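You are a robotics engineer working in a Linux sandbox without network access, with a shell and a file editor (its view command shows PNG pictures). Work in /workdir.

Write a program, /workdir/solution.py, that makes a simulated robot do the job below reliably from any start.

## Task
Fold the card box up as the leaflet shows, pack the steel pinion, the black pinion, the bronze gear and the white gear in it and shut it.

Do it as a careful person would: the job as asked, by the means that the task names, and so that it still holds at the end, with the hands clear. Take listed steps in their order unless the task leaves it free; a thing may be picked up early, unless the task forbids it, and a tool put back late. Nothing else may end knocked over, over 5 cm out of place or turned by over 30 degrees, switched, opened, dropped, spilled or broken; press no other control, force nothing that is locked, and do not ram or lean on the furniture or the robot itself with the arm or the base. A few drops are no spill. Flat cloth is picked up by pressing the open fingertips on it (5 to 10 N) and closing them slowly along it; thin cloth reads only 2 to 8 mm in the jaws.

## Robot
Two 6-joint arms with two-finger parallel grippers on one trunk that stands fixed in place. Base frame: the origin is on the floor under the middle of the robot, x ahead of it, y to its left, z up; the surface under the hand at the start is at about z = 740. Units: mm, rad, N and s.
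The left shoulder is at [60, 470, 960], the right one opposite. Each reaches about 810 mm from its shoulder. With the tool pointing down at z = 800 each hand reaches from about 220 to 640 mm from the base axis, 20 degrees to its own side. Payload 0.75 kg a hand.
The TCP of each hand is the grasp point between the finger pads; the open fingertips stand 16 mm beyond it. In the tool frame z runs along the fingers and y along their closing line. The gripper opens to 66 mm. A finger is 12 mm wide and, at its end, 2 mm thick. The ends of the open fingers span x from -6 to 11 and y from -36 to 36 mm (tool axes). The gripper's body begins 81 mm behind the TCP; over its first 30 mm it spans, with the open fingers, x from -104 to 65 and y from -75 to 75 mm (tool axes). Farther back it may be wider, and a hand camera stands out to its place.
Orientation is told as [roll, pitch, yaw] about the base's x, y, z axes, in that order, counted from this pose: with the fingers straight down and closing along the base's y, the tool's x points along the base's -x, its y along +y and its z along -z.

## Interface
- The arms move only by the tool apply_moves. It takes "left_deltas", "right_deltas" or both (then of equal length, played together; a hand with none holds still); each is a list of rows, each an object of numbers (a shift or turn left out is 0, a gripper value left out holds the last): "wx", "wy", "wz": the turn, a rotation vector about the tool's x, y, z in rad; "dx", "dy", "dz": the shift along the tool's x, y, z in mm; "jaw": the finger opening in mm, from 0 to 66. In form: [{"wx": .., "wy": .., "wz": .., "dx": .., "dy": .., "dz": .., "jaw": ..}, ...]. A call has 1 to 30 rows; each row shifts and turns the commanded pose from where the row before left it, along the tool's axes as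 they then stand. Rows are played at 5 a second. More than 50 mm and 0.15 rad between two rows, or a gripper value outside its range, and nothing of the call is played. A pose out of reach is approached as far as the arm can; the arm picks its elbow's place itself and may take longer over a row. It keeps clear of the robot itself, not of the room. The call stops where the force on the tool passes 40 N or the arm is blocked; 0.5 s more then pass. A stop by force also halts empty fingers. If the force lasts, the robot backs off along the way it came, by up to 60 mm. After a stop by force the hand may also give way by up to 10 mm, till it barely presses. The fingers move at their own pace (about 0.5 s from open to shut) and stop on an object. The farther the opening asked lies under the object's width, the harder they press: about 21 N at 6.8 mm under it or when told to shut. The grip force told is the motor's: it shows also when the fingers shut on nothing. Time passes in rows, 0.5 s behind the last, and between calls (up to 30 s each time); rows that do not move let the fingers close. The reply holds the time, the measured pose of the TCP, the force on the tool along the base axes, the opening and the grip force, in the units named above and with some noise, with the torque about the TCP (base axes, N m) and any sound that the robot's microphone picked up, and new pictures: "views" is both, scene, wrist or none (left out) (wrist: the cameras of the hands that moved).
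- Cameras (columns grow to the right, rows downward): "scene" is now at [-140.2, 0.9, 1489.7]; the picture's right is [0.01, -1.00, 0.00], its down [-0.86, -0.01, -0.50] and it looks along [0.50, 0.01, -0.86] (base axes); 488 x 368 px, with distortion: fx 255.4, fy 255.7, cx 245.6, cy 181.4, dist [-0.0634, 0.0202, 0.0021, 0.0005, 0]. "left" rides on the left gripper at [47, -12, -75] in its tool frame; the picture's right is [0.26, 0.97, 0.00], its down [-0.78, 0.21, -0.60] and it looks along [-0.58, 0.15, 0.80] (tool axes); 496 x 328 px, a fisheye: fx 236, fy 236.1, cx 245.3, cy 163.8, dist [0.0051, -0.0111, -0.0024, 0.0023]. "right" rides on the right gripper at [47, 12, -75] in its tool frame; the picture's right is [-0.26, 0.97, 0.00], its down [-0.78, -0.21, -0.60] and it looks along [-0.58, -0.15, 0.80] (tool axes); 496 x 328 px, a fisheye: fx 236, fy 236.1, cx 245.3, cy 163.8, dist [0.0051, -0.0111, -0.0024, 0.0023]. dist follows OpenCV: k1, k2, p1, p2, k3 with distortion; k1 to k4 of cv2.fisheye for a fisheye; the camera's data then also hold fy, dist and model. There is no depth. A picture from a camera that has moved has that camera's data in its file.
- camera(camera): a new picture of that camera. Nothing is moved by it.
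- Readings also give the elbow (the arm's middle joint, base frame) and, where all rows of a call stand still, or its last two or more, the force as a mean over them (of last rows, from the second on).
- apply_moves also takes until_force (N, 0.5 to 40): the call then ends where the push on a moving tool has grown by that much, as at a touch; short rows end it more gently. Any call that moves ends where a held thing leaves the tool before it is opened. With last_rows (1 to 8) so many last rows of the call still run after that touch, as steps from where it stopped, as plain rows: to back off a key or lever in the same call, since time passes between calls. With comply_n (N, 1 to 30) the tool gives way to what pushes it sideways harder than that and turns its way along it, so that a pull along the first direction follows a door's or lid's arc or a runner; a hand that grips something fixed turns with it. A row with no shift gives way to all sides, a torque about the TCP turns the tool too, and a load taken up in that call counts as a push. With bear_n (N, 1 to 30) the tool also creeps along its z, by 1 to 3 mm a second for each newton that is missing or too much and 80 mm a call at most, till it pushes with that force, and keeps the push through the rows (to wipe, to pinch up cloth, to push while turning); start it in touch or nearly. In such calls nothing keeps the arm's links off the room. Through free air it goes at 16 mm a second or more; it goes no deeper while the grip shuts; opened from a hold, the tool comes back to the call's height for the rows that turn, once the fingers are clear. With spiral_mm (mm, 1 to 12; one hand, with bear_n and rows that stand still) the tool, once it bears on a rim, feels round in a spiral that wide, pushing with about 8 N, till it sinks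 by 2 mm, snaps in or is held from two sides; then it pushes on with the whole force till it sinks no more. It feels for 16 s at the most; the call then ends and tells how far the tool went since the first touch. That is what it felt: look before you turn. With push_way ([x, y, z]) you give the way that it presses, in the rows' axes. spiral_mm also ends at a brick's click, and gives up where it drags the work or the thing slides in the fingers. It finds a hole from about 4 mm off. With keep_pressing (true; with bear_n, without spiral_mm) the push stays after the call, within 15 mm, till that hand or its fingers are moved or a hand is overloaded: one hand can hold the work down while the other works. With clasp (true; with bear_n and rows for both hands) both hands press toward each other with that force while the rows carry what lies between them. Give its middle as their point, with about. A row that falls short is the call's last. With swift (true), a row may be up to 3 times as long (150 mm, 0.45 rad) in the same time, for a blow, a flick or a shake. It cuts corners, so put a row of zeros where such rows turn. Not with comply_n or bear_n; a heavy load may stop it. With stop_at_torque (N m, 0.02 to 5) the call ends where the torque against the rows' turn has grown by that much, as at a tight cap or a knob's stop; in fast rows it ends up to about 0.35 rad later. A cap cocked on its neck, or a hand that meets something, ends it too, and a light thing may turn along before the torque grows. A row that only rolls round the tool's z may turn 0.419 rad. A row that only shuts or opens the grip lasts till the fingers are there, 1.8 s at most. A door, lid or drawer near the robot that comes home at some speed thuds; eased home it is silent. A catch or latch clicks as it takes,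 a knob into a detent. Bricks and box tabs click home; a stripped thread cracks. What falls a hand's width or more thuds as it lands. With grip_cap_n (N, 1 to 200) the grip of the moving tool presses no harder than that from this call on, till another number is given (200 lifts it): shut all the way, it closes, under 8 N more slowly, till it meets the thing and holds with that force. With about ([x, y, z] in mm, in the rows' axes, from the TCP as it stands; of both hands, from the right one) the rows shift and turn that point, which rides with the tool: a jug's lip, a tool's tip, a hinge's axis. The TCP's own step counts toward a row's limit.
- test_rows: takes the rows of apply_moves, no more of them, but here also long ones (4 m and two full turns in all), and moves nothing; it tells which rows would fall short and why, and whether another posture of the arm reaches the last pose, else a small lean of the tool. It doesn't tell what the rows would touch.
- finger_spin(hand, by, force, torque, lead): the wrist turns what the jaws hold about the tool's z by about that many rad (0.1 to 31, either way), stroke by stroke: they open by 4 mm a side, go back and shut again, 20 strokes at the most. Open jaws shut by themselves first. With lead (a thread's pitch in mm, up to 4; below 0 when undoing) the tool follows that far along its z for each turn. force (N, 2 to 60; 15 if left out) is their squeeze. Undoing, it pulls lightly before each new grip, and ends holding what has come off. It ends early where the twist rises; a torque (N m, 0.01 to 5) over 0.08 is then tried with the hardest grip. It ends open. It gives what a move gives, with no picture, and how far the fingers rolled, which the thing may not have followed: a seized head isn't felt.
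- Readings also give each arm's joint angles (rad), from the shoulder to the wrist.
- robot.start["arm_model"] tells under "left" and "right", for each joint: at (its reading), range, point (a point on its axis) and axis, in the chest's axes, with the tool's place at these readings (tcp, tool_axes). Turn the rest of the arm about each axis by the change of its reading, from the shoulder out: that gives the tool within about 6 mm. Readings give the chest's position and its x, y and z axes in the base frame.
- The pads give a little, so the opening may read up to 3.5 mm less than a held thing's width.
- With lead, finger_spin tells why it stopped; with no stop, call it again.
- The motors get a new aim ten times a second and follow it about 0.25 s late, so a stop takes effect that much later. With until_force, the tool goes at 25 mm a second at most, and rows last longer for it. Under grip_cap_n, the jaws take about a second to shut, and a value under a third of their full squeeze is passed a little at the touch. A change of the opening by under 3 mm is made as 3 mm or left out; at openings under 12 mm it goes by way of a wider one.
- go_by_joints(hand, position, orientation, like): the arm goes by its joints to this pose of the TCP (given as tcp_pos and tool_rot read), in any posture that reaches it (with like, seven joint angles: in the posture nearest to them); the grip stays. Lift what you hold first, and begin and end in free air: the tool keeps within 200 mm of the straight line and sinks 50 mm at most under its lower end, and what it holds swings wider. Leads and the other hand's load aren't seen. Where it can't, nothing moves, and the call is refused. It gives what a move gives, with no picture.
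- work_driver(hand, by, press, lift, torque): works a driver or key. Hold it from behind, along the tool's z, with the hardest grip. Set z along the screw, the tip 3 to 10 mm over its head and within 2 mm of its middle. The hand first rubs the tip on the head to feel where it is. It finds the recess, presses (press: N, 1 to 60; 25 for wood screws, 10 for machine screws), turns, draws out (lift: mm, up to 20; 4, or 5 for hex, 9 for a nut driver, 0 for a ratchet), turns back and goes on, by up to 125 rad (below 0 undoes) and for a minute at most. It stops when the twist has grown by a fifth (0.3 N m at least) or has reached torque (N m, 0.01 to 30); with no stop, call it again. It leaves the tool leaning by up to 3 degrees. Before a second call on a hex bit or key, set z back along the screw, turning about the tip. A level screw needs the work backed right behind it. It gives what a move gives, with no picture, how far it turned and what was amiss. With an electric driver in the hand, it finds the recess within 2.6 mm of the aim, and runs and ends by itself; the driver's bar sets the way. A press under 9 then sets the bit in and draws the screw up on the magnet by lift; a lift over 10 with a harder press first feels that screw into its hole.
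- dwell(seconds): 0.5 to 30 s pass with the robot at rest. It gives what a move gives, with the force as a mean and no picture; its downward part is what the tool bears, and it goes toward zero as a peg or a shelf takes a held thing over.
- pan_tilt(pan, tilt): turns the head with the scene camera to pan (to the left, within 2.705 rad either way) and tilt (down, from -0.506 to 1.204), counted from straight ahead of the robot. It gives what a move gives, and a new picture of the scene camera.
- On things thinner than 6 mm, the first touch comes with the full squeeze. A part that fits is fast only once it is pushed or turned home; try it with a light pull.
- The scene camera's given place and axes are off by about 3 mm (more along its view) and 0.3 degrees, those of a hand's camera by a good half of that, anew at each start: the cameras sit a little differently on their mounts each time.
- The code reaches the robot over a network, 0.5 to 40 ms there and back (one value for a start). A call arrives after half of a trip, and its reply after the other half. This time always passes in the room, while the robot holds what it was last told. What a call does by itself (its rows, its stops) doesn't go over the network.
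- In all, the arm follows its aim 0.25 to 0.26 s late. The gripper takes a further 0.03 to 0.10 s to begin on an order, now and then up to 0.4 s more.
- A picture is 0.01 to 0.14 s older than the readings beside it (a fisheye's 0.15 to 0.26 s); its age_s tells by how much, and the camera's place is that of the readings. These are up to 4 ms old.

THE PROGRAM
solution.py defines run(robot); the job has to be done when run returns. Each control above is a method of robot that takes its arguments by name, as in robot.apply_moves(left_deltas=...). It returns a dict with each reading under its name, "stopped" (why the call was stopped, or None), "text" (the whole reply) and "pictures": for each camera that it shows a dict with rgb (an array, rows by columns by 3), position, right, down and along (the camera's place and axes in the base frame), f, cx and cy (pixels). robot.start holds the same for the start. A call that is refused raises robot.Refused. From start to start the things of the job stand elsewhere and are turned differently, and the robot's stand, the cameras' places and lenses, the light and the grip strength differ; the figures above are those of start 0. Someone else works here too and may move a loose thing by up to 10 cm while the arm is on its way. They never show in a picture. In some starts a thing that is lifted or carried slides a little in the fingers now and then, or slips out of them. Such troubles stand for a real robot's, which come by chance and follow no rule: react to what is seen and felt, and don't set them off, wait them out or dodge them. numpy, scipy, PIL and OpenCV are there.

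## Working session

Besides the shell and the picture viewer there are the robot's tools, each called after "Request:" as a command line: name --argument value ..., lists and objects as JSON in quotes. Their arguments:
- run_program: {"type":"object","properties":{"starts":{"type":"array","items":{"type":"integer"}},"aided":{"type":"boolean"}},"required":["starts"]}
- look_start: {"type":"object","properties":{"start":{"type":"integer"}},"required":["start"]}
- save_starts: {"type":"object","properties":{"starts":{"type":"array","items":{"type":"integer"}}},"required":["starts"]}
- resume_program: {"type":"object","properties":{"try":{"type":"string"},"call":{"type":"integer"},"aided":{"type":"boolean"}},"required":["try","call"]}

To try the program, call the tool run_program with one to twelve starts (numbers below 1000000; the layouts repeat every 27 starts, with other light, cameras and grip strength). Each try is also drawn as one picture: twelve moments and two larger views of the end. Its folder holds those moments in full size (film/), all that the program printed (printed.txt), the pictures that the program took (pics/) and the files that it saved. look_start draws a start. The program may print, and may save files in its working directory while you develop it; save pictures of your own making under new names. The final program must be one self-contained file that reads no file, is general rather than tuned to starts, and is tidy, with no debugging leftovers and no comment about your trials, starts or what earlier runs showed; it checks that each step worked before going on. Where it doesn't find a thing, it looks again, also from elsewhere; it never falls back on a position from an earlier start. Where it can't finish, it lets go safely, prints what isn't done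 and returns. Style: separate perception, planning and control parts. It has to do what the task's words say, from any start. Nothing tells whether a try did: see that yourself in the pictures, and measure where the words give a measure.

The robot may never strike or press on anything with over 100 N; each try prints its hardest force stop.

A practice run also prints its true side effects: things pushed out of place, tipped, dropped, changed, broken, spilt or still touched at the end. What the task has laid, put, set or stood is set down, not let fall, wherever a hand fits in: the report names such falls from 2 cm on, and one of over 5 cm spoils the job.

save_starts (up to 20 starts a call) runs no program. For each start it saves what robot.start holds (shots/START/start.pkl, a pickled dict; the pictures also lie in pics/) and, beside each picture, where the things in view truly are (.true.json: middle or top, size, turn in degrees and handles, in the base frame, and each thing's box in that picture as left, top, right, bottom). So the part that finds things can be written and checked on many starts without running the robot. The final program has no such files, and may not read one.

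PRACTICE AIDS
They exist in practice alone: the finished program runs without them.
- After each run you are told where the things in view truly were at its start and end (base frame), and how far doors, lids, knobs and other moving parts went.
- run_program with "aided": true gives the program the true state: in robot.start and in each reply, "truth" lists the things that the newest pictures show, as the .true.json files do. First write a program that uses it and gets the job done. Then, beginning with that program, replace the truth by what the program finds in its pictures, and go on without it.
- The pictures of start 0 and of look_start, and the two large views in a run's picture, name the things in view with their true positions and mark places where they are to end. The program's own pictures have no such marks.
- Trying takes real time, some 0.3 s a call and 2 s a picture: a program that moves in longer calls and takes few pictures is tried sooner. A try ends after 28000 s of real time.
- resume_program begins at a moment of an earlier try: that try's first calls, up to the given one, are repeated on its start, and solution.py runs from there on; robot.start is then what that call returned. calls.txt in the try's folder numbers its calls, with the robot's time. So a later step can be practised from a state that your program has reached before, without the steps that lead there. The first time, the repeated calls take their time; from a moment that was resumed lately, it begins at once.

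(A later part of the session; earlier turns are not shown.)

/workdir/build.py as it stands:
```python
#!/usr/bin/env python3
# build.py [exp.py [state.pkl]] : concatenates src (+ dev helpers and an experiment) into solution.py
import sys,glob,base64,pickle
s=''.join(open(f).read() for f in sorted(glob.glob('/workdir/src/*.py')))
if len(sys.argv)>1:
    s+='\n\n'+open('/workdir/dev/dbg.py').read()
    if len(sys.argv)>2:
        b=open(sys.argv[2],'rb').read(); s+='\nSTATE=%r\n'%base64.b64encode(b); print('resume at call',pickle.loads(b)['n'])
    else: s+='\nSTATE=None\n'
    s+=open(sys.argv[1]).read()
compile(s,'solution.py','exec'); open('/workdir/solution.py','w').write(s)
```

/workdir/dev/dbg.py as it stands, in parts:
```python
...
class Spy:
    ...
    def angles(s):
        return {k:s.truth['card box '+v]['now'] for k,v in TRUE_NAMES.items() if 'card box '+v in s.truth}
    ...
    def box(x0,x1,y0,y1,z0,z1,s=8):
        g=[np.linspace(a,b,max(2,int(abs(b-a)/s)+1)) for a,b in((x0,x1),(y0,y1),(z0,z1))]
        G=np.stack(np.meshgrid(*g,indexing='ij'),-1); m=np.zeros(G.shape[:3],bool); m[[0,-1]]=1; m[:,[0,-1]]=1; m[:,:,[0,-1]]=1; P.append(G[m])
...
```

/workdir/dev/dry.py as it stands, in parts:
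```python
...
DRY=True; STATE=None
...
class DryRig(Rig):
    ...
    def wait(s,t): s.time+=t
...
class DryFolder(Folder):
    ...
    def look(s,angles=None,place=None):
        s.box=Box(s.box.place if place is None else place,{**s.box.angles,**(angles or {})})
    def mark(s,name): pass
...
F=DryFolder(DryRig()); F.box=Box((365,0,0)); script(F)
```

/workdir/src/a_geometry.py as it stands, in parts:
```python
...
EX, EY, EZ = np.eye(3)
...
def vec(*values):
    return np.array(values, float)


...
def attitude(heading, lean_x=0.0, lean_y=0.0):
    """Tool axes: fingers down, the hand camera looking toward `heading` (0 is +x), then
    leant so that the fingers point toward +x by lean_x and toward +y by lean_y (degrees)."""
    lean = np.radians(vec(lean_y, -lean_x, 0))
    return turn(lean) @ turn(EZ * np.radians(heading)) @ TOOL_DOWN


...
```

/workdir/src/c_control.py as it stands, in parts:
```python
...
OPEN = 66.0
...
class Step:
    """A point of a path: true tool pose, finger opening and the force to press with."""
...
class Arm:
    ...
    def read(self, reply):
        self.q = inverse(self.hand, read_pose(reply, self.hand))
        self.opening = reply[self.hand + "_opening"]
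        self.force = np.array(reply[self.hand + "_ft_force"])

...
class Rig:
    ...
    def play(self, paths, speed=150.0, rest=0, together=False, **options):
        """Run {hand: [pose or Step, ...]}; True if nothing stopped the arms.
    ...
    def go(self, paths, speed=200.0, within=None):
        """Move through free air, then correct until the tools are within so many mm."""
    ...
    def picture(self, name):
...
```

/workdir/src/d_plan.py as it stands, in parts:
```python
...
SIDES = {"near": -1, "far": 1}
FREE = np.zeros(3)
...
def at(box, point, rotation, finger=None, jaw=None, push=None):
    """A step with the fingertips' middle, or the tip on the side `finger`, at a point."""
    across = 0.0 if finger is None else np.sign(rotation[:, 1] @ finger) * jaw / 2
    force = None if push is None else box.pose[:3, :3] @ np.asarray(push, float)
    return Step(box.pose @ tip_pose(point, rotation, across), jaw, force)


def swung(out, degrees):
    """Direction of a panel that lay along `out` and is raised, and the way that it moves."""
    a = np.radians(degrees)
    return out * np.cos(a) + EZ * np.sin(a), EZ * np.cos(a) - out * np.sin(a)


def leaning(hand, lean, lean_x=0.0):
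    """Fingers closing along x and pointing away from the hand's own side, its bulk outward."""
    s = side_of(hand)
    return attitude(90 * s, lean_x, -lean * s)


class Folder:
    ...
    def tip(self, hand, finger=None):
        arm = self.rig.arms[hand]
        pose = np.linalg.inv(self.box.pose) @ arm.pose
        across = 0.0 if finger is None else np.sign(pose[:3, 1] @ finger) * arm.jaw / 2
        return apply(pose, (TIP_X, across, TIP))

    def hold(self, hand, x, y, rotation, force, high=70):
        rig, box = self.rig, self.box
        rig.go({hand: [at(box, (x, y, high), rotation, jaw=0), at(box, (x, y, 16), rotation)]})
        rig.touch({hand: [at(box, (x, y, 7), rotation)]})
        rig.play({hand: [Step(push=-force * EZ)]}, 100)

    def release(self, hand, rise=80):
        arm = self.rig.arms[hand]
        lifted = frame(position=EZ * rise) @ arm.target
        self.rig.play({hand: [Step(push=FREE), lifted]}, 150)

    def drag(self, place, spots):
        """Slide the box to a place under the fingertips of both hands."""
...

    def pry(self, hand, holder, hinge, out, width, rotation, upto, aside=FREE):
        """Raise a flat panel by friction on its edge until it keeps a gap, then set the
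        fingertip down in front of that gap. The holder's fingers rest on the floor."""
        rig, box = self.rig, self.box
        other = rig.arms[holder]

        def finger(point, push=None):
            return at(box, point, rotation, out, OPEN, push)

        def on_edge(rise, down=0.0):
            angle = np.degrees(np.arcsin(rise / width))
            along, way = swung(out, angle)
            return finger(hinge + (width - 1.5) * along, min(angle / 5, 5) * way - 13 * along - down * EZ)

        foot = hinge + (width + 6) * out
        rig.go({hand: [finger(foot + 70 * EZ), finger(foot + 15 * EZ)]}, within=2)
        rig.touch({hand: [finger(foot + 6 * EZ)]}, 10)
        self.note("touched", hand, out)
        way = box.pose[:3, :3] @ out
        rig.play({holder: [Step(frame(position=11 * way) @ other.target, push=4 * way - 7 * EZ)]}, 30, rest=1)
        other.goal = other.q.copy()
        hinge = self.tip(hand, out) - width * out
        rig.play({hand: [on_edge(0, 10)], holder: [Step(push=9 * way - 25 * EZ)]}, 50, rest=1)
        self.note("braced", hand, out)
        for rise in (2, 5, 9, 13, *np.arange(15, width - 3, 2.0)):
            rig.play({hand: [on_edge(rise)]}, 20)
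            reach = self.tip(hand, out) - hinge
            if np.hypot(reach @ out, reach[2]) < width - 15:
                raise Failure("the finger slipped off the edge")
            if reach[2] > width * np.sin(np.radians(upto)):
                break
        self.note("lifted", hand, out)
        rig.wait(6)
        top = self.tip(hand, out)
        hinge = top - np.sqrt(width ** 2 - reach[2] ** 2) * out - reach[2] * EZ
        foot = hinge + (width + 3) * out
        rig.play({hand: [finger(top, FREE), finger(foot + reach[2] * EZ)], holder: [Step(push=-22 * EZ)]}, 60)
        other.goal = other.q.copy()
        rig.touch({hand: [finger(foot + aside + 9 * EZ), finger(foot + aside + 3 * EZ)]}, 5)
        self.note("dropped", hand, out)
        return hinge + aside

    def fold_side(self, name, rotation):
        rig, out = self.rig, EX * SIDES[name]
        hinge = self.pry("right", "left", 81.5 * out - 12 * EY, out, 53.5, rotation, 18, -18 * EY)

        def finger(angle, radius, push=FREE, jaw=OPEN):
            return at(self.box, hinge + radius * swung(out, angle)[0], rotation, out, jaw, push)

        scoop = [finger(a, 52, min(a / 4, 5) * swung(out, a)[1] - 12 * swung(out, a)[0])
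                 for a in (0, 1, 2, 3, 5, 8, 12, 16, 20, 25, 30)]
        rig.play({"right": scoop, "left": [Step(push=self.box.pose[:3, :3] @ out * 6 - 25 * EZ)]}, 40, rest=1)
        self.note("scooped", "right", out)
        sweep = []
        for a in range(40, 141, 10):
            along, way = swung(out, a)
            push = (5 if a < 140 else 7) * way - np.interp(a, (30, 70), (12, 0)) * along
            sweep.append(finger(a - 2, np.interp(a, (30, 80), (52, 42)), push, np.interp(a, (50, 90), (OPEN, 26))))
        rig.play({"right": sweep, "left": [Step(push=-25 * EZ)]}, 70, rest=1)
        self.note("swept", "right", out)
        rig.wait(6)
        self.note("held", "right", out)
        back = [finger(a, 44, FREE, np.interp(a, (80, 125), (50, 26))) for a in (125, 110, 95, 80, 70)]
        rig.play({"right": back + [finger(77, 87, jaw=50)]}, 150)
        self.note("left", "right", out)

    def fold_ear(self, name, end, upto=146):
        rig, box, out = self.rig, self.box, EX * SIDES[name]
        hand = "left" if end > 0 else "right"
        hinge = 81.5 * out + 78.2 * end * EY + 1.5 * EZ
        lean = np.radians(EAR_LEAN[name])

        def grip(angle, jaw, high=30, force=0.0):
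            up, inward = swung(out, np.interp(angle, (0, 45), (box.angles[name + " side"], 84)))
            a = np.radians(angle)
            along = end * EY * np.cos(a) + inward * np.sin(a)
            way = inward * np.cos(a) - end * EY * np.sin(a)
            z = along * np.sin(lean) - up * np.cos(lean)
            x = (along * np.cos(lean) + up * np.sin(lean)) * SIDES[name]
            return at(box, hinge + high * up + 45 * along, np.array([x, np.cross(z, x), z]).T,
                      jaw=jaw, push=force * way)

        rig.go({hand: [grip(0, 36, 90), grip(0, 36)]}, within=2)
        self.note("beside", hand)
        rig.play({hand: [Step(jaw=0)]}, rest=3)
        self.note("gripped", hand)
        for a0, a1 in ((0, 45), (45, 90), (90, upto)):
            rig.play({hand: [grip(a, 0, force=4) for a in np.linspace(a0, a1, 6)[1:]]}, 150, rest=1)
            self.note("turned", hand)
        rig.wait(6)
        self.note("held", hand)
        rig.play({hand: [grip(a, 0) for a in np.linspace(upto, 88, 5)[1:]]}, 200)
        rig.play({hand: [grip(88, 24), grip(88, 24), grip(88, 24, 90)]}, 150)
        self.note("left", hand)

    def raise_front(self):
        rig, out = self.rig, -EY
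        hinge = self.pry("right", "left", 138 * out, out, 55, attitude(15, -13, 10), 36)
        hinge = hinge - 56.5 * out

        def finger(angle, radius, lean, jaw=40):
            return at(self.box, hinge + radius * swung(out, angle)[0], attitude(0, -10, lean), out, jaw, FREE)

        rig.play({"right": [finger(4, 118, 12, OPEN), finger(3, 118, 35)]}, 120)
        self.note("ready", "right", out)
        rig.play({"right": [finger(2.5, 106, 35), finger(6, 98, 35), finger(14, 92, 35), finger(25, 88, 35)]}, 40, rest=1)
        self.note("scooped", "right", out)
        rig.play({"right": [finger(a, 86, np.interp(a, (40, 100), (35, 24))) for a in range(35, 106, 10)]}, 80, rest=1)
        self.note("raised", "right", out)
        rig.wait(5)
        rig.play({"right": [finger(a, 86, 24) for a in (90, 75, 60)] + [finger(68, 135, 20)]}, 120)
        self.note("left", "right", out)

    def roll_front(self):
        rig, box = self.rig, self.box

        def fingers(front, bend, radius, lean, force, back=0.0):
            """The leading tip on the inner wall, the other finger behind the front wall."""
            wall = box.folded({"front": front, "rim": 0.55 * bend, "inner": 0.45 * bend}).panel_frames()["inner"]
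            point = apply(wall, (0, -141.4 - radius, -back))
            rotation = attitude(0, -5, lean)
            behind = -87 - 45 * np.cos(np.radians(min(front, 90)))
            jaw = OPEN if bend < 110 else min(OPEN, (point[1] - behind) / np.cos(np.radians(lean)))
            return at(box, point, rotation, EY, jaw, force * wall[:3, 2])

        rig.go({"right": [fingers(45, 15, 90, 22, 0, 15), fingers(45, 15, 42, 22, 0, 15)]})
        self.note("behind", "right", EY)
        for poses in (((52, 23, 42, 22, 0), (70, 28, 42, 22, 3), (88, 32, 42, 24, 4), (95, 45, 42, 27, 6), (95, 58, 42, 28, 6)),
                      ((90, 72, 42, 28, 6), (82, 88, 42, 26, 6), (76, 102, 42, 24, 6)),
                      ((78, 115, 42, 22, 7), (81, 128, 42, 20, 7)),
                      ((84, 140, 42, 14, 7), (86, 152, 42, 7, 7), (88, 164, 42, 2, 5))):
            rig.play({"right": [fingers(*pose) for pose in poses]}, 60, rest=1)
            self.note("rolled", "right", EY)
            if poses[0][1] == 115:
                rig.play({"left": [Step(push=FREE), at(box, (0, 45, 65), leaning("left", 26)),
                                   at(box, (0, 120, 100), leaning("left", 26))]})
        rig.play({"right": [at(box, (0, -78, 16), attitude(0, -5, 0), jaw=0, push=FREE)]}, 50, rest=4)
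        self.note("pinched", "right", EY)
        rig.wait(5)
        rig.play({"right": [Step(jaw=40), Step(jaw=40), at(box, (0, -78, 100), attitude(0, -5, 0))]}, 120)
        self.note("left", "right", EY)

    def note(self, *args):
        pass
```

View /workdir/runs/037_start0/film.png

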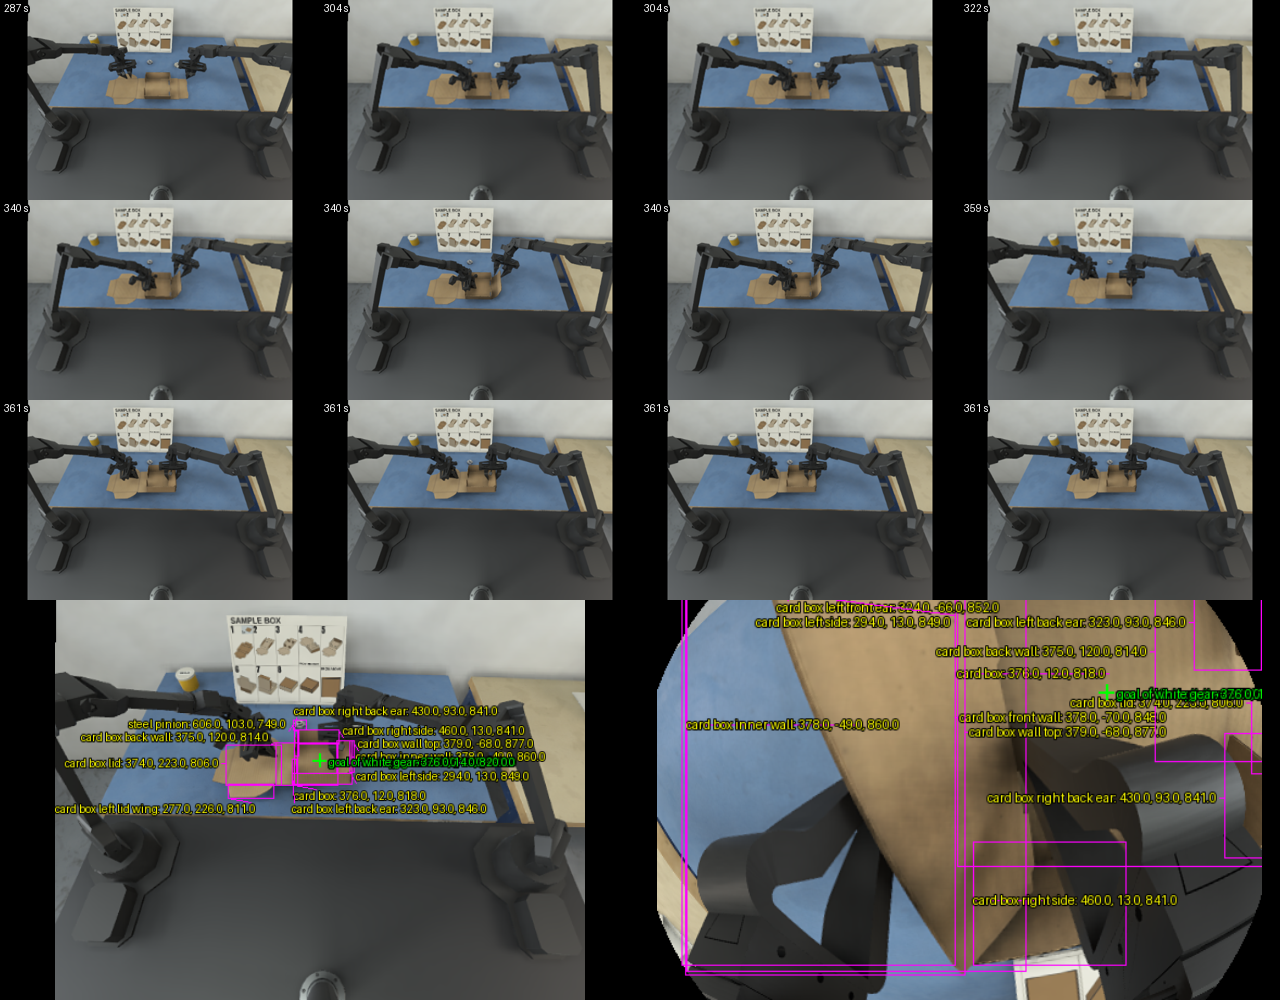

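```bash
cd /workdir
grep -h "nS=1[2-9]\|fS=1[2-9]" runs/01[5-8]*/printed.txt runs/034*/printed.txt | cut -c1-220 | head -30
```

```text
#81 th135  R tip[-84.7 -21.    9. ] err[-30.  -1. -25.] F[-19. -15.  11.] j0 box(454,47,741|7.4 t0) nS=17
#87 th175  R tip[-39.7 -18.4  13.8] err[0.4 1.6 4.7] F[-5. -8.  7.] j0 box(470,53,742|12.2 t0) nS=12
#78 th120  R tip[-55.7 -40.1  43.3] err[ 6.1 -0.1  2.7] F[-11.  -6.   5.] j66 box(414,22,741|3.0 t0) nS=120
#81 th135  R tip[-48.7 -40.8  35.3] err[ 4.2 -0.8  1.1] F[-10.  -8.   6.] j66 box(414,22,741|3.0 t0) nS=134
#83 th150  R tip[-44.1 -41.   31.3] err[ 1.8 -1.   5.5] F[-14. -13.  15.] j66 box(414,22,741|3.0 t0) nS=143 nB=-16 nF=-16
#85 th165  R tip[-40.  -40.   26.1] err[ 1.3  0.  10.3] F[-15. -18.  23.] j66 box(417,25,741|3.2 t0) nS=150 nB=-36 nF=-36
#87 th175  R tip[-39. -41.  19.] err[ 0.8 -1.  10.3] F[-14. -20.  25.] j66 box(417,26,741|3.2 t0) nS=160 nB=-74 nF=-69
#37 swept R[-49 -28  39] e[2 2 2] F[-12 -11   6] j26 box(407,50,741|3.2 t0) nS=136 nB=-2 nF=-2
#38 held R[-48 -28  38] e[3 2 1] F[-8 -7  6] j26 box(407,50,741|3.2 t0) nS=137 nB=-5 nF=-5
#69 swept R[ 56 -27  38] e[0 3 4] F[11  6 -3] j27 box(366,-66,741|0.0 t0) fS=135 nS=79 fB=-1 fF=-1
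#70 held R[ 55 -27  39] e[-0  3  4] F[ 9  3 -3] j27 box(366,-66,741|0.0 t0) fS=135 nS=79 fB=-2 fF=-2
#85 swept R[-51 -68  40] e[ 11 -15   0] F[ -9 -34   9] j0 box(374,-4,741|-3.3 t0) In=1 fS=78 nS=137 fB=-1 nB=-4 fF=-1 nF=-3
#86 held R[-53 -65  40] e[  9 -13   0] F[ -5 -27   8] j0 box(373,-2,741|-4.6 t0) In=1 fS=78 nS=137 fB=-1 nB=-4 fF=-1 nF=-4
```

```bash
cd /workdir && python3 - <<'E'
s=open('src/d_plan.py').read()
s=s.replace("""        for a in range(40, 141, 10):
            along, way = swung(out, a)
            push = (5 if a < 140 else 7) * way - np.interp(a, (30, 70), (12, 0)) * along
            sweep.append(finger(a - 2, np.interp(a, (30, 80), (52, 42)), push, np.interp(a, (50, 90), (OPEN, 26))))
        rig.play({"right": sweep, "left": [Step(push=-25 * EZ)]}, 70, rest=1)
        self.note("swept", "right", out)
        rig.wait(6)
        self.note("held", "right", out)
        back = [finger(a, 44, FREE, np.interp(a, (80, 125), (50, 26))) for a in (125, 110, 95, 80, 70)]
        rig.play({"right": back + [finger(77, 87, jaw=50)]}, 150)
""","""        for a in (*range(40, 141, 10), 148):
            along, way = swung(out, a)
            push = np.interp(a, (130, 148), (5, 16)) * way - np.interp(a, (30, 70), (12, 0)) * along
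            sweep.append(finger(a - 2, np.interp(a, (30, 80), (52, 42)), push, np.interp(a, (50, 90), (OPEN, 26))))
        rig.play({"right": sweep, "left": [Step(push=-25 * EZ)]}, 70, rest=1)
        self.note("swept", "right", out)
        reach = self.tip("right", out) - hinge
        print("angle", np.degrees(np.arctan2(reach[2], reach @ out)) + 2, hinge)
        rig.wait(6)
        self.note("held", "right", out)
        back = [finger(a, 44, FREE, np.interp(a, (80, 125), (50, 26))) for a in (135, 120, 105, 90, 78)]
        rig.play({"right": back + [finger(82, 87, jaw=50)]}, 150)
""")
s=s.replace("""            up, inward = swung(out, np.interp(angle, (0, 45), (box.angles[name + " side"], 84)))
            a = np.radians(angle)
            along = end * EY * np.cos(a) + inward * np.sin(a)
            way = inward * np.cos(a) - end * EY * np.sin(a)
            z = along * np.sin(lean) - up * np.cos(lean)
            x = (along * np.cos(lean) + up * np.sin(lean)) * SIDES[name]
            return at(box, hinge + high * up + 45 * along, np.array([x, np.cross(z, x), z]).T,
                      jaw=jaw, push=force * way)

        rig.go({hand: [grip(0, 36, 90), grip(0, 36)]}, within=2)
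""","""            up, inward = swung(out, np.interp(angle, (0, 45), (box.angles[name + " side"], 86)))

            def toward(degrees):
                return end * EY * np.cos(np.radians(degrees)) + inward * np.sin(np.radians(degrees))

            along = toward(max(angle, 10))
            z = along * np.sin(lean) - up * np.cos(lean)
            x = (along * np.cos(lean) + up * np.sin(lean)) * SIDES[name]
            return at(box, hinge + high * up + 45 * toward(angle), np.array([x, np.cross(z, x), z]).T,
                      jaw=jaw, push=force * toward(angle + 90))

        start = box.angles[f"{name} {'back' if end > 0 else 'front'} ear"]
        rig.go({hand: [grip(start, 44, 90), grip(start, 44)]}, within=2)
""")
s=s.replace("for a0, a1 in ((0, 45), (45, 90), (90, upto)):","for a0, a1 in ((start, 45), (45, upto)):")
s=s.replace("for a in np.linspace(a0, a1, 6)[1:]]}, 150, rest=1)","for a in np.linspace(a0, a1, 9)[1:]]}, 150, rest=1)")
s=s.replace("""        self.note("beside", hand)
        rig.play({hand: [Step(jaw=0)]}, rest=3)
        self.note("gripped", hand)
""","""        rig.play({hand: [Step(jaw=0)]}, rest=3)
""")
s=s.replace("""            self.note("turned", hand)
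""","")
s=s.replace("""        self.note("touched", hand, out)
""","").replace("""        self.note("braced", hand, out)
""","").replace("""        self.note("dropped", hand, out)
""","")
s=s.replace("""[Step(jaw=40), Step(jaw=40), at(box, (0, -78, 100), attitude(0, -5, 0))]""","""[Step(jaw=OPEN), Step(jaw=OPEN), Step(jaw=OPEN), at(box, (0, -70, 110), attitude(0, -5, 0))]""")
open('src/d_plan.py','w').write(s)
E
cat > dev/p1.py <<'E'
def sides(F):
    rig=F.rig
    for name,x,y,r,hl in (('near',408,45,attitude(105,8,15),33),('far',354,-80,attitude(78,-12,21),28)):
        h=leaning('left',hl); s=SIDES[name]
        for attempt in range(3):
            F.drag(vec(x,y,0),{'left':(0,200),'right':(0,-60)}); F.look(); F.note('drag')
            rig.go({'right':[at(F.box,(s*60,-130,100),attitude(0,0,10)),at(F.box,(s*60,-130,100),r)]})
            F.hold('left',0,16,h,7)
            try: F.fold_side(name,r); ok=True
            except Failure as e: print('FAIL',e); F.release('right',70); ok=False
            F.release('left',70); rig.go({'left':[at(F.box,(0,200,100),h)],'right':[at(F.box,(0,-130,100),attitude(0,0,10))]}); F.look({name+' side':87,name+' front ear':-15,name+' back ear':-15}); F.mark(name)
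            if ok: break
        if not DRY: assert F.box.angles[name+' side']>70
def ears(F):
    rig=F.rig
    for e in (-1,1):
        W,H=('right','left') if e<0 else ('left','right'); h=attitude(-90*e,0,26*e)
        F.drag(vec(375,45*e,0),{'left':(0,200),'right':(0,-35) if e<0 else (0,-20)}); F.look(); F.note('drag')
        rig.go({W:[at(F.box,(-20,150*e,100),attitude(0,0,-5*e))],H:[at(F.box,(0,-100*e,100),h)]})
        F.hold(H,0,-42*e if e<0 else -24,h,26)
        for name in SIDES:
            if name=='far': rig.go({W:[at(F.box,(40,130*e,100),attitude(0,0,0))]})
            F.fold_ear(name,e); F.look({'%s %s ear'%(name,'front' if e<0 else 'back'):88})
        F.release(H,80)
        rig.go({W:[at(F.box,(0,170*e,100),attitude(0,0,-10*e))],H:[at(F.box,(0,-170*e,100),attitude(0,0,10*e))]}); F.look()
    F.mark('ears')
def front(F):
    rig=F.rig; h=attitude(90,0,-26)
    rig.go({'right':[at(F.box,(0,-170,100),attitude(0,0,10))],'left':[at(F.box,(0,100,100),h)]})
    F.hold('left',0,20,h,7)
    F.raise_front(); F.look(); F.mark('front')
    F.roll_front(); F.look(); F.mark('rolled')
def script(F):
    sides(F); ears(F); front(F)
E
python3 dev/dry.py dev/p1.py | cut -c1-170 && ./build.py dev/p1.py runs/019_start0/state_placed.pkl
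```

```text
drag       t  8 hands 100 plate 133 table  41 reach 555 q4 0.8-1.6 roll 2.3 ltip:Lid=2 rtip:Fr=2 rtip:floor=2
lifted     t 30 hands  20 plate  33 table  33 reach 550 q4 0.5-1.2 roll 2.1 ltip:floor=2 rtip:nS=3
scooped    t 43 hands  22 plate  32 table  33 reach 506 q4 0.5-0.7 roll 1.5 ltip:floor=2 rtip:nS=2
swept      t 46 hands  18 plate  50 table  33 reach 518 q4 0.5-0.8 roll 1.5 ltip:floor=2
angle 148.00000000000009 [-85.9 -30.    6. ]
left       t 54 hands  19 plate  72 table  33 reach 517 q4 0.5-0.9 roll 1.5 ltip:floor=2
drag       t 69 hands  17 plate  74 table  33 reach 557 q4 0.5-1.2 roll 2.3 ltip:Lid=2 ltip:Fl=2 rtip:floor=2
lifted     t 91 hands  29 plate 113 table  37 reach 549 q4 0.6-1.2 roll 2.3 ltip:floor=2 rtip:fS=3
scooped    t103 hands  32 plate 124 table  37 reach 547 q4 0.6-1.1 roll 2.2 ltip:floor=2 rtip:fS=2
swept      t106 hands  21 plate 124 table  37 reach 527 q4 0.6-1.1 roll 2.2 ltip:floor=2
angle 148.0000000000001 [ 85.9 -30.    6. ]
left       t115 hands  21 plate 124 table  37 reach 527 q4 0.6-1.2 roll 2.2 ltip:floor=2
drag       t127 hands  22 plate 113 table  37 reach 528 q4 0.6-1.2 roll 2.3 ltip:floor=2 ltip:Lid=2 rtip:floor=2
held       t153 hands  24 plate  30 table  39 reach 491 q4 0.6-1.1 roll 2.5 ltip:floor=2 rtip:nF=0 rtip:nS=4
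left       t157 hands  24 plate  66 table  39 reach 490 q4 0.6-0.9 roll 2.0 ltip:floor=2
held       t177 hands  31 plate 122 table  39 reach 545 q4 0.6-1.4 roll 2.0 ltip:floor=2 rtip:fF=0 rtip:fS=3
left       t181 hands  32 plate 134 table  39 reach 540 q4 0.6-1.4 roll 2.0 ltip:floor=2 rtip:fS=5
drag       t196 hands  36 plate 134 table  39 reach 563 q4 0.6-1.4 roll 2.4 ltip:floor=2 ltip:Bk=2 rtip:Fr=2 ltip:Lid=2 rbody:fF=0 rtip:floor=2 rtip:fF=2 rbody:nF=12
held       t222 hands  10 plate  30 table  39 reach 526 q4 0.6-1.0 roll 2.5 rbody:fF=1 rbody:nF=1 rtip:floor=2 ltip:nB=0 ltip:nS=4
left       t226 hands  17 plate  66 table  39 reach 504 q4 0.6-0.9 roll 2.1 rtip:floor=2 rbody:fF=1 rbody:nF=1
held       t246 hands  18 plate 122 table  39 reach 545 q4 0.6-1.4 roll 2.1 rtip:floor=2 rbody:fF=1 rbody:nF=1 ltip:fB=0 ltip:fS=3
left       t250 hands  17 plate 134 table  39 reach 540 q4 0.6-1.4 roll 2.1 ltip:fS=5 rtip:floor=2 rbody:fF=1 rbody:nF=1
lifted     t280 hands  21 plate 134 table  39 reach 533 q4 0.5-1.4 roll 2.2 rtip:floor=2 rbody:fF=1 rbody:nF=1 lbody:fB=1 lbody:nB=1 ltip:floor=2 rtip:In=2
ready      t292 hands  91 plate 134 table  33 reach 486 q4 0.5-1.1 roll 1.8 ltip:floor=2 lbody:fB=7 lbody:nB=7 rtip:In=6
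scooped    t295 hands 100 plate 134 table  33 reach 448 q4 0.5-0.8 roll 1.8 ltip:floor=2 lbody:fB=7 lbody:nB=7 rtip:In=6
raised     t297 hands  20 plate 134 table  39 reach 528 q4 0.5-1.0 roll 1.8 ltip:floor=2 lbody:fB=7 lbody:nB=7
left       t304 hands  43 plate 134 table  39 reach 512 q4 0.5-1.1 roll 1.8 ltip:floor=2 lbody:fB=7 lbody:nB=7
behind     t305 hands 100 plate 134 table  39 reach 467 q4 0.5-1.0 roll 1.8 ltip:floor=2 lbody:fB=7 lbody:nB=7
rolled     t309 hands  33 plate 134 table  39 reach 486 q4 0.5-0.9 roll 1.8 ltip:floor=2 lbody:fB=7 lbody:nB=7
rolled     t310 hands  36 plate 134 table  39 reach 486 q4 0.5-0.8 roll 1.8 ltip:floor=2 lbody:fB=7 lbody:nB=7
rolled     t311 hands  35 plate 134 table  39 reach 502 q4 0.5-0.8 roll 1.8 ltip:floor=2 lbody:fB=7 lbody:nB=7
rolled     t316 hands  35 plate 134 table  39 reach 549 q4 0.5-1.2 roll 1.9 ltip:floor=2 lbody:fB=7 lbody:nB=7 rbody:fF=12
pinched    t318 hands 100 plate 134 table  61 reach 553 q4 0.7-1.2 roll 1.7 rtip:fF=2 rbody:fF=0
left       t325 hands 100 plate 134 table  61 reach 569 q4 0.7-1.5 roll 1.7 rtip:fF=2 rbody:fF=0
resume at call 7
```

```bash
cd /workdir && sed -i "s/'right':(0,-35) if e<0 else (0,-20)}/'right':(0,-135)}/; s/F.hold(H,0,-42\*e if e<0 else -24,h,26)/F.hold(H,0,-40*e,h,26)/" dev/p1.py && python3 dev/dry.py dev/p1.py | cut -c1-170 | sed -n 13,24p && ./build.py dev/p1.py runs/019_start0/state_placed.pkl
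```

```text
drag       t127 hands  22 plate 113 table  37 reach 528 q4 0.6-1.2 roll 2.3 ltip:floor=2 ltip:Lid=2 rtip:In=2 rtip:Rim=2 rtip:Fr=4
held       t153 hands  23 plate  30 table  39 reach 493 q4 0.6-1.0 roll 2.5 ltip:floor=2 rtip:nF=0 rtip:nS=4
left       t157 hands  23 plate  66 table  39 reach 491 q4 0.6-0.9 roll 2.1 ltip:floor=2
held       t178 hands  30 plate 122 table  39 reach 545 q4 0.6-1.4 roll 2.1 ltip:floor=2 rtip:fF=0 rtip:fS=3
left       t181 hands  30 plate 134 table  39 reach 540 q4 0.6-1.4 roll 2.1 ltip:floor=2 rtip:fS=5
drag       t196 hands  34 plate 134 table  39 reach 533 q4 0.6-1.4 roll 2.2 ltip:floor=2 ltip:Bk=2 ltip:Lid=2 rtip:In=2 rtip:Rim=2 rtip:Fr=4
held       t222 hands  23 plate  30 table  39 reach 493 q4 0.6-1.0 roll 2.5 rbody:fF=2 rbody:nF=2 rtip:floor=2 ltip:nB=0 ltip:nS=4
left       t226 hands  23 plate  66 table  39 reach 491 q4 0.6-0.9 roll 2.1 rtip:floor=2 rbody:fF=2 rbody:nF=2
held       t246 hands  30 plate 122 table  39 reach 545 q4 0.6-1.4 roll 2.1 rtip:floor=2 rbody:fF=2 rbody:nF=2 ltip:fB=0 ltip:fS=3
left       t250 hands  30 plate 134 table  39 reach 540 q4 0.6-1.4 roll 2.1 ltip:fS=5 rtip:floor=2 rbody:fF=2 rbody:nF=2
lifted     t280 hands  34 plate 134 table  39 reach 533 q4 0.5-1.4 roll 2.2 rtip:floor=2 rbody:fF=2 rbody:nF=2 lbody:fB=1 lbody:nB=1 ltip:floor=2 rtip:In=2
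ready      t292 hands  91 plate 134 table  33 reach 486 q4 0.5-1.1 roll 1.8 ltip:floor=2 lbody:fB=7 lbody:nB=7 rtip:In=6
resume at call 7
```

Request:
resume_program --try "019_start0" --call 7 --aided true

```text
start 0: the program ran to its end; ended at 352 s after 181 calls; force stops 0; side effects: none; picture: runs/038_start0/film.png
truly, at the start (base frame, mm): card box middle [381.0, 28.0, 741.0], turned 0.0 degrees; steel pinion middle [606.0, 103.0, 749.0], turned -39.0 degrees; card box inside top [381.0, 29.0, 743.0], turned 0.0 degrees; black pinion middle [591.0, 231.0, 749.0], turned 88.0 degrees; bronze gear middle [583.0, 299.0, 749.0], turned -73.0 degrees; white gear middle [583.0, -101.0, 749.0], turned 9.0 degrees; card box front wall middle [380.0, -81.0, 741.0], turned to -0.0 degrees (shut 90.0, open 0.0); card box wall top middle [380.0, -110.0, 741.0], turned to -0.0 degrees (shut 90.0, open 0.0); card box inner wall middle [380.0, -140.0, 741.0], turned to -0.0 degrees (shut 90.0, open 0.0); card box left front ear middle [272.0, -79.0, 741.0], turned to -0.0 degrees (shut 90.0, open 0.0); card box left side middle [273.0, 29.0, 741.0], turned to -0.0 degrees (shut 90.0, open 0.0); card box right front ear middle [488.0, -81.0, 741.0], turned to -0.0 degrees (shut 90.0, open 0.0); card box lid middle [383.0, 239.0, 741.0], turned to 0.0 degrees (shut 90.0, open 0.0); card box back wall middle [382.0, 136.0, 741.0], turned to -0.0 degrees (shut 90.0, open 0.0); card box right side middle [489.0, 27.0, 741.0], turned to -0.0 degrees (shut 90.0, open 0.0); card box left lid wing middle [285.0, 243.0, 741.0], turned to 0.0 degrees (shut 90.0, open 0.0)
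truly, at the end (base frame, mm): card box middle [371.0, 24.0, 742.0], turned 1.0 degrees; steel pinion middle [606.0, 103.0, 749.0], turned -39.0 degrees; card box inside top [371.0, 25.0, 743.0], turned 1.0 degrees; black pinion middle [591.0, 231.0, 749.0], turned 88.0 degrees; bronze gear middle [583.0, 299.0, 749.0], turned -73.0 degrees; white gear middle [583.0, -101.0, 749.0], turned 9.0 degrees; card box right front ear middle [427.0, -57.0, 771.0], turned to 84.7 degrees (shut 90.0, open 0.0); card box left front ear middle [317.0, -57.0, 771.0], turned to 86.1 degrees (shut 90.0, open 0.0); card box left back ear middle [315.0, 103.0, 771.0], turned to 85.9 degrees (shut 90.0, open 0.0); card box right back ear middle [425.0, 104.0, 771.0], turned to 87.1 degrees (shut 90.0, open 0.0); card box back wall middle [370.0, 132.0, 742.0], turned to -0.0 degrees (shut 90.0, open 0.0); card box front wall middle [372.0, -85.0, 742.0], turned to 0.2 degrees (shut 90.0, open 0.0); card box wall top middle [372.0, -115.0, 742.0], turned to -1.5 degrees (shut 90.0, open 0.0); card box right side middle [455.0, 24.0, 768.0], turned to 84.1 degrees (shut 90.0, open 0.0); card box lid middle [369.0, 235.0, 741.0], turned to 0.0 degrees (shut 90.0, open 0.0); card box left side middle [287.0, 23.0, 768.0], turned to 84.5 degrees (shut 90.0, open 0.0)
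truly, parts that move: card box front wall turns from 90 (shut) to 0 (open) degrees: -0 at the start, -0 to 3.2 on the way, 0.2 at the end; card box wall top turns from 90 (shut) to 0 (open) degrees: -0 at the start, -4 to 14.8 on the way, -1.5 at the end; card box inner wall turns from 90 (shut) to 0 (open) degrees: -0 at the start, -0 to 40.7 on the way, 14.8 at the end; card box left front ear turns from 90 (shut) to 0 (open) degrees: -0 at the start, -33.9 to 147.5 on the way, 86.1 at the end; card box left side turns from 90 (shut) to 0 (open) degrees: -0 at the start, -0 to 148.3 on the way, 84.5 at the end; card box right front ear turns from 90 (shut) to 0 (open) degrees: -0 at the start, -21.7 to 148.5 on the way, 84.7 at the end; card box lid turns from 90 (shut) to 0 (open) degrees: 0 at the start, -0.2 to 0 on the way, 0 at the end; card box back wall turns from 90 (shut) to 0 (open) degrees: -0 at the start, -0 to 0.2 on the way, -0 at the end
1.4 t0) fS=84 nS=86 fB=-8 nB=-15 fF=-8 nF=86
#103 held R[ 63 -37  39] e[4 4 6] F[-10  -7   4] j2 box(372,-47,741|-0.9 t0) fS=85 nS=86 fB=-8 nB=-15 fF=148 nF=86
#105 left R[ 44 -80  98] e[ 1 -0  4] F[-1 -1 -6] j24 box(371,-48,741|-1.2 t0) fS=84 nS=86 fB=-8 nB=-15 fF=86 nF=86
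#114 drag  box(372,27,742|-0.7 t0) ~fS=84 ~nS=86 ~fB=-8 ~nB=-15 fF=86 nF=86
#125 held L[-59  35  35] e[-0 -6  1] F[0 5 4] j2 box(372,28,741|0.0 t0) fS=84 nS=83 fB=-8 nB=148 fF=86 nF=86
#127 left L[-42  81  94] e[ 0  2 -0] F[-0  1 -7] j24 box(372,28,741|0.0 t0) fS=84 nS=84 fB=-8 nB=86 fF=86 nF=86
#138 held L[68 43 37] e[9 2 3] F[-8 12  3] j2 box(375,26,741|-1.8 t0) fS=86 nS=84 fB=149 nB=86 fF=86 nF=86
#140 left L[45 79 98] e[ 2 -1  3] F[-2  0 -6] j24 box(371,27,741|0.4 t0) fS=85 nS=84 fB=87 nB=86 fF=86 nF=86
== state ears at call 144
#166 lifted R[   2 -180   38] e[1 7 5] F[ -1 -10  -3] j66 box(371,23,741|0.7 t0) Rim=15 In=32 fS=85 nS=84 fB=87 nB=86 fF=86 nF=86
#170 ready R[   4 -192   15] e[2 1 2] F[3 3 1] j40 box(371,23,741|0.7 t0) Rim=-2 In=12 fS=85 nS=84 fB=87 nB=86 fF=86 nF=86
#171 scooped R[   3 -153   47] e[1 2 2] F[-1 -1 -7] j40 box(371,23,741|0.7 t0) Rim=-2 In=15 fS=85 nS=84 fB=87 nB=86 fF=86 nF=86
#172 raised R[  2 -53  91] e[1 0 1] F[-11 -12  -0] j40 box(371,23,741|0.7 t0) Rim=-2 In=15 fS=85 nS=84 fB=87 nB=86 fF=86 nF=86
#174 left R[   3 -125  132] e[1 1 0] F[ 1 -2 -6] j40 box(371,23,741|0.7 t0) Rim=-2 In=15 fS=85 nS=84 fB=87 nB=86 fF=86 nF=86
== state front at call 175
#176 behind R[   1 -158   76] e[1 1 3] F[-8 -6  2] j66 box(371,23,741|0.7 t0) Rim=-2 In=15 fS=85 nS=84 fB=87 nB=86 fF=86 nF=86
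#177 rolled R[ -3 -34  77] e[-3  2 -3] F[-9 -9  2] j66 box(371,23,741|0.7 t0) Rim=-2 In=15 fS=85 nS=84 fB=87 nB=86 fF=86 nF=86
#178 rolled R[ -2 -49  55] e[-2 -2 -6] F[-9 -7  3] j66 box(371,23,741|0.7 t0) Rim=-2 In=15 fS=85 nS=84 fB=87 nB=86 fF=86 nF=86
#179 rolled R[  0 -52  30] e[ 0 -6 -7] F[-9 -9  3] j50 box(371,23,741|0.7 t0) Rim=-2 In=15 fS=85 nS=84 fB=87 nB=86 fF=86 nF=86
#181 rolled R[  4 -69  12] e[ 3 -7 -3] F[-10 -14   2] j26 box(371,24,742|0.5 t0) Rim=-2 In=15 fS=85 nS=84 fB=87 nB=86 fF=86 nF=86
#182 pinched R[  1 -77  18] e[1 1 2] F[-10 -13   4] j0 box(371,24,742|0.5 t0) Rim=-2 In=15 fS=84 nS=84 fB=87 nB=86 fF=85 nF=86
#184 left R[  0 -37 109] e[ 1  0 -1] F[ 0 -1 -6] j66 box(371,24,742|0.5 t0) Rim=-2 In=15 fS=84 nS=84 fB=87 nB=86 fF=85 nF=86
== state rolled at call 185
#188 end  box(371,24,742|0.5 t0) Rim=-2 ~In=15 fS=84 nS=84 fB=87 nB=86 fF=85 nF=86
== state end at call 188
```

```bash
cd /workdir && head -24 runs/038_start0/printed.txt | cut -c1-200
```

```text
#12 drag  box(406,43,742|0.4 t0) 
#32 lifted R[-132  -13   21] e[  1  -3 -10] F[-14  -3  -8] j66 box(407,45,741|2.5 t0) nS=19
#36 scooped R[-116  -31   35] e[ 8 -1  1] F[-9 -0 -6] j66 box(409,51,741|4.2 t0) nS=43
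#37 swept R[-42 -29  32] e[3 1 0] F[-15 -10  16] j28 box(409,51,741|4.6 t0) nS=144 nB=-17 nF=-17
angle 149.42607055506392 [-79.3 -30.1   8.2]
#38 held R[-40 -28  29] e[ 4  1 -3] F[-9 -4 11] j27 box(409,51,741|4.6 t0) nS=148 nB=-34 nF=-34
#39 left R[-94 -28  93] e[-3  2 -2] F[-0 -1 -6] j50 box(409,51,741|4.6 t0) nS=86 nB=-15 nF=-15
== state near at call 42
#47 drag  box(358,-64,742|0.1 t0) nS=85 nB=-15 nF=-15
#65 lifted R[140 -12  21] e[ 0 -1  1] F[28 10 -4] j66 box(366,-65,741|0.0 t0) fS=20 nS=85 nB=-15 nF=-15
#69 scooped R[130 -32  30] e[-3 -2 -0] F[22  5 -3] j66 box(365,-65,741|-0.2 t0) fS=39 nS=85 nB=-15 nF=-15
#70 swept R[ 55 -29  33] e[1 1 4] F[16  5  7] j28 box(365,-64,741|-0.2 t0) fS=142 nS=85 fB=-13 nB=-15 fF=-13 nF=-15
angle 142.75128727274577 [ 89.  -29.7   5.1]
#71 held R[ 53 -29  31] e[-1  1  3] F[11  2  5] j28 box(365,-64,741|-0.4 t0) fS=144 nS=85 fB=-22 nB=-15 fF=-22 nF=-15
#72 left R[103 -29  94] e[2 1 3] F[-1 -1 -6] j50 box(365,-64,741|-0.4 t0) fS=84 nS=85 fB=-8 nB=-15 fF=-8 nF=-15
== state far at call 75
#80 drag  box(372,-47,742|-0.7 t0) ~fS=84 ~nS=85 fB=-8 nB=-15 fF=-8 nF=-15
#90 held R[-59 -38  33] e[-1  3  0] F[ -4 -11   5] j2 box(371,-48,741|-1.4 t0) fS=84 nS=87 fB=-8 nB=-15 fF=-8 nF=148
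#92 left R[-41 -79  96] e[2 1 1] F[-0 -1 -6] j24 box(371,-48,741|-1.4 t0) fS=84 nS=86 fB=-8 nB=-15 fF=-8 nF=86
#103 held R[ 63 -37  39] e[4 4 6] F[-10  -7   4] j2 box(372,-47,741|-0.9 t0) fS=85 nS=86 fB=-8 nB=-15 fF=148 nF=86
#105 left R[ 44 -80  98] e[ 1 -0  4] F[-1 -1 -6] j24 box(371,-48,741|-1.2 t0) fS=84 nS=86 fB=-8 nB=-15 fF=86 nF=86
#114 drag  box(372,27,742|-0.7 t0) ~fS=84 ~nS=86 ~fB=-8 ~nB=-15 fF=86 nF=86
#125 held L[-59  35  35] e[-0 -6  1] F[0 5 4] j2 box(372,28,741|0.0 t0) fS=84 nS=83 fB=-8 nB=148 fF=86 nF=86
#127 left L[-42  81  94] e[ 0  2 -0] F[-0  1 -7] j24 box(372,28,741|0.0 t0) fS=84 nS=84 fB=-8 nB=86 fF=86 nF=86
```

```bash
cd /workdir && python3 - <<'E'
s=open('src/d_plan.py').read()
s=s.replace("def pry(self, hand, holder, hinge, out, width, rotation, upto, aside=FREE):","def pry(self, hand, holder, hinge, out, width, rotation, upto, aside=FREE, room=3):")
s=s.replace("foot = hinge + (width + 3) * out\n","foot = hinge + (width + room) * out\n")
s=s.replace("attitude(15, -13, 10), 36)","attitude(15, -13, 10), 36, room=16)")
s=s.replace("[finger(4, 118, 12, OPEN), finger(3, 118, 35)]","[finger(3, 128, 12, OPEN), finger(1.5, 126, 35)]")
s=s.replace("[finger(2.5, 106, 35), finger(6, 98, 35)","[finger(1, 106, 35), finger(5, 98, 35)")
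open('src/d_plan.py','w').write(s)
E
cat > dev/e6.py <<'E'
exec(open('/workdir/dev/p1.py').read())
def script(F):
    F.look(); front(F)
E
./build.py dev/e6.py runs/038_start0/state_ears.pkl
```

```text
resume at call 144
```

Request:
resume_program --try "038_start0" --call 144 --aided true

```text
start 0: the program ran to its end; ended at 353 s after 45 calls; force stops 0; side effects: none; picture: runs/039_start0/film.png
truly, at the start (base frame, mm): card box middle [381.0, 28.0, 741.0], turned 0.0 degrees; steel pinion middle [606.0, 103.0, 749.0], turned -39.0 degrees; card box inside top [381.0, 29.0, 743.0], turned 0.0 degrees; black pinion middle [591.0, 231.0, 749.0], turned 88.0 degrees; bronze gear middle [583.0, 299.0, 749.0], turned -73.0 degrees; white gear middle [583.0, -101.0, 749.0], turned 9.0 degrees; card box front wall middle [380.0, -81.0, 741.0], turned to -0.0 degrees (shut 90.0, open 0.0); card box wall top middle [380.0, -110.0, 741.0], turned to -0.0 degrees (shut 90.0, open 0.0); card box inner wall middle [380.0, -140.0, 741.0], turned to -0.0 degrees (shut 90.0, open 0.0); card box left front ear middle [272.0, -79.0, 741.0], turned to -0.0 degrees (shut 90.0, open 0.0); card box left side middle [273.0, 29.0, 741.0], turned to -0.0 degrees (shut 90.0, open 0.0); card box right front ear middle [488.0, -81.0, 741.0], turned to -0.0 degrees (shut 90.0, open 0.0); card box lid middle [383.0, 239.0, 741.0], turned to 0.0 degrees (shut 90.0, open 0.0); card box back wall middle [382.0, 136.0, 741.0], turned to -0.0 degrees (shut 90.0, open 0.0); card box right side middle [489.0, 27.0, 741.0], turned to -0.0 degrees (shut 90.0, open 0.0); card box left lid wing middle [285.0, 243.0, 741.0], turned to 0.0 degrees (shut 90.0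, open 0.0)
truly, at the end (base frame, mm): card box middle [371.0, 26.0, 741.0], turned 1.0 degrees; steel pinion middle [606.0, 103.0, 749.0], turned -39.0 degrees; card box inside top [371.0, 27.0, 743.0], turned 1.0 degrees; black pinion middle [591.0, 231.0, 749.0], turned 88.0 degrees; bronze gear middle [583.0, 299.0, 749.0], turned -73.0 degrees; white gear middle [583.0, -101.0, 749.0], turned 9.0 degrees; card box inner wall middle [372.0, -65.0, 801.0], turned to 62.2 degrees (shut 90.0, open 0.0); card box wall top middle [372.0, -88.0, 787.0], turned to 39.9 degrees (shut 90.0, open 0.0); card box front wall middle [372.0, -72.0, 762.0], turned to 51.8 degrees (shut 90.0, open 0.0); card box right front ear middle [427.0, -53.0, 771.0], turned to 87.0 degrees (shut 90.0, open 0.0); card box left front ear middle [318.0, -55.0, 770.0], turned to 86.5 degrees (shut 90.0, open 0.0); card box left back ear middle [316.0, 106.0, 770.0], turned to 85.7 degrees (shut 90.0, open 0.0); card box right back ear middle [425.0, 106.0, 771.0], turned to 86.7 degrees (shut 90.0, open 0.0); card box back wall middle [370.0, 134.0, 742.0], turned to 0.0 degrees (shut 90.0, open 0.0); card box lid middle [369.0, 237.0, 742.0], turned to -0.0 degrees (shut 90.0, open 0.0); card box right side middle [455.0, 27.0, 768.0], turned to 84.6 degrees (shut 90.0, open 0.0)
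truly, parts that move: card box front wall turns from 90 (shut) to 0 (open) degrees: -0 at the start, -0 to 91.6 on the way, 51.8 at the end; card box wall top turns from 90 (shut) to 0 (open) degrees: -0 at the start, -0 to 74.1 on the way, 39.9 at the end; card box inner wall turns from 90 (shut) to 0 (open) degrees: -0 at the start, -0 to 108.4 on the way, 62.2 at the end; card box left front ear turns from 90 (shut) to 0 (open) degrees: -0 at the start, -33.9 to 147.5 on the way, 86.5 at the end; card box left side turns from 90 (shut) to 0 (open) degrees: -0 at the start, -0 to 148.3 on the way, 87 at the end; card box right front ear turns from 90 (shut) to 0 (open) degrees: -0 at the start, -21.7 to 148.5 on the way, 87 at the end; card box lid turns from 90 (shut) to 0 (open) degrees: 0 at the start, -0.2 to 0.4 on the way, -0 at the end; card box back wall turns from 90 (shut) to 0 (open) degrees: -0 at the start, -0 to 0.3 on the way, 0 at the end
#167 lifted R[   1 -185   36] e[1 4 3] F[ -4 -13  -2] j66 box(371,23,741|0.7 t0) Rim=15 In=25 fS=85 nS=84 fB=87 nB=86 fF=86 nF=86
#171 ready R[   2 -205   11] e[2 0 2] F[2 1 3] j40 box(371,23,741|0.7 t0) In=14 fS=85 nS=84 fB=87 nB=86 fF=86 nF=86
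#172 scooped R[   3 -160   44] e[ 2 -1  1] F[-1 -4 -7] j40 box(371,23,741|0.7 t0) Fr=16 Rim=10 In=27 fS=85 nS=84 fB=87 nB=86 fF=86 nF=86
#173 raised R[  3 -61  89] e[ 3 -4  1] F[-12 -15   0] j40 box(371,23,741|0.7 t0) Fr=91 Rim=12 In=29 fS=84 nS=84 fB=87 nB=86 fF=94 nF=94
#175 left R[   2 -130  132] e[2 0 1] F[-1 -1 -6] j40 box(371,23,741|0.7 t0) Fr=50 Rim=1 In=15 fS=84 nS=84 fB=87 nB=86 fF=87 nF=87
== state front at call 176
#177 behind R[   1 -158   75] e[1 0 2] F[-7 -5  4] j66 box(371,23,741|0.7 t0) Fr=50 Rim=1 In=15 fS=84 nS=84 fB=87 nB=86 fF=87 nF=87
#178 rolled R[  0 -35  79] e[ 0  1 -1] F[-7 -9  5] j65 box(371,23,741|0.7 t0) Fr=92 Rim=34 In=34 fS=84 nS=84 fB=87 nB=86 fF=104 nF=104
#179 rolled R[  0 -46  62] e[1 2 1] F[-8 -7  6] j66 box(371,23,741|0.7 t0) Fr=79 Rim=59 In=42 fS=84 nS=84 fB=87 nB=86 fF=88 nF=88
#180 rolled R[  1 -49  35] e[ 1 -2 -3] F[-5 -4  6] j51 box(371,23,741|0.7 t0) Fr=86 Rim=66 In=70 fS=88 nS=88 fB=87 nB=86 fF=89 nF=89
#182 rolled R[  4 -68  15] e[ 4 -5 -0] F[-10 -12   4] j26 box(374,11,741|0.5 t0) Fr=88 Rim=74 In=86 fS=88 nS=88 fB=87 nB=86 fF=90 nF=90
#183 pinched R[  2 -77  17] e[2 1 1] F[-10 -12   1] j8 box(370,23,743|0.7 t1) Fr=90 Rim=72 In=108 fS=88 nS=88 fB=87 nB=86 fF=90 nF=90
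#185 left R[  0 -38 109] e[ 0 -1 -0] F[-0 -0 -6] j66 box(371,26,741|0.7 t0) Fr=52 Rim=40 In=62 fS=85 nS=87 fB=87 nB=86 fF=87 nF=86
== state rolled at call 186
#189 end  box(371,26,741|0.8 t0) Fr=52 Rim=40 In=62 fS=85 ~nS=87 fB=87 nB=86 fF=87 nF=86
== state end at call 189
```

```bash
cd /workdir && python3 - <<'E'
s=open('src/d_plan.py').read()
a=s.index('        self.note("pinched", "right", EY)'); b=s.index("    def note(self")
s=s[:a]+'        self.note("pinched", "right", EY)\n\n'+s[b:]
open('src/d_plan.py','w').write(s)
E
cat > dev/e5.py <<'E'
def script(F):
    rig=F.rig
    F.roll_front(); F.mark('pinched'); rig.picture('right'); rig.picture('left')
    for f in (10,20,30):
        rig.play({'right':[Step(push=-f*EZ)]},50,rest=2); F.note('press%d'%f,'right',EY)
    rig.picture('right')
    rig.play({'right':[Step(push=FREE),Step(jaw=OPEN)]},rest=3); F.note('open','right',EY)
    F.release('right',100)
E
./build.py dev/e5.py runs/039_start0/state_front.pkl
```

```text
resume at call 176
```

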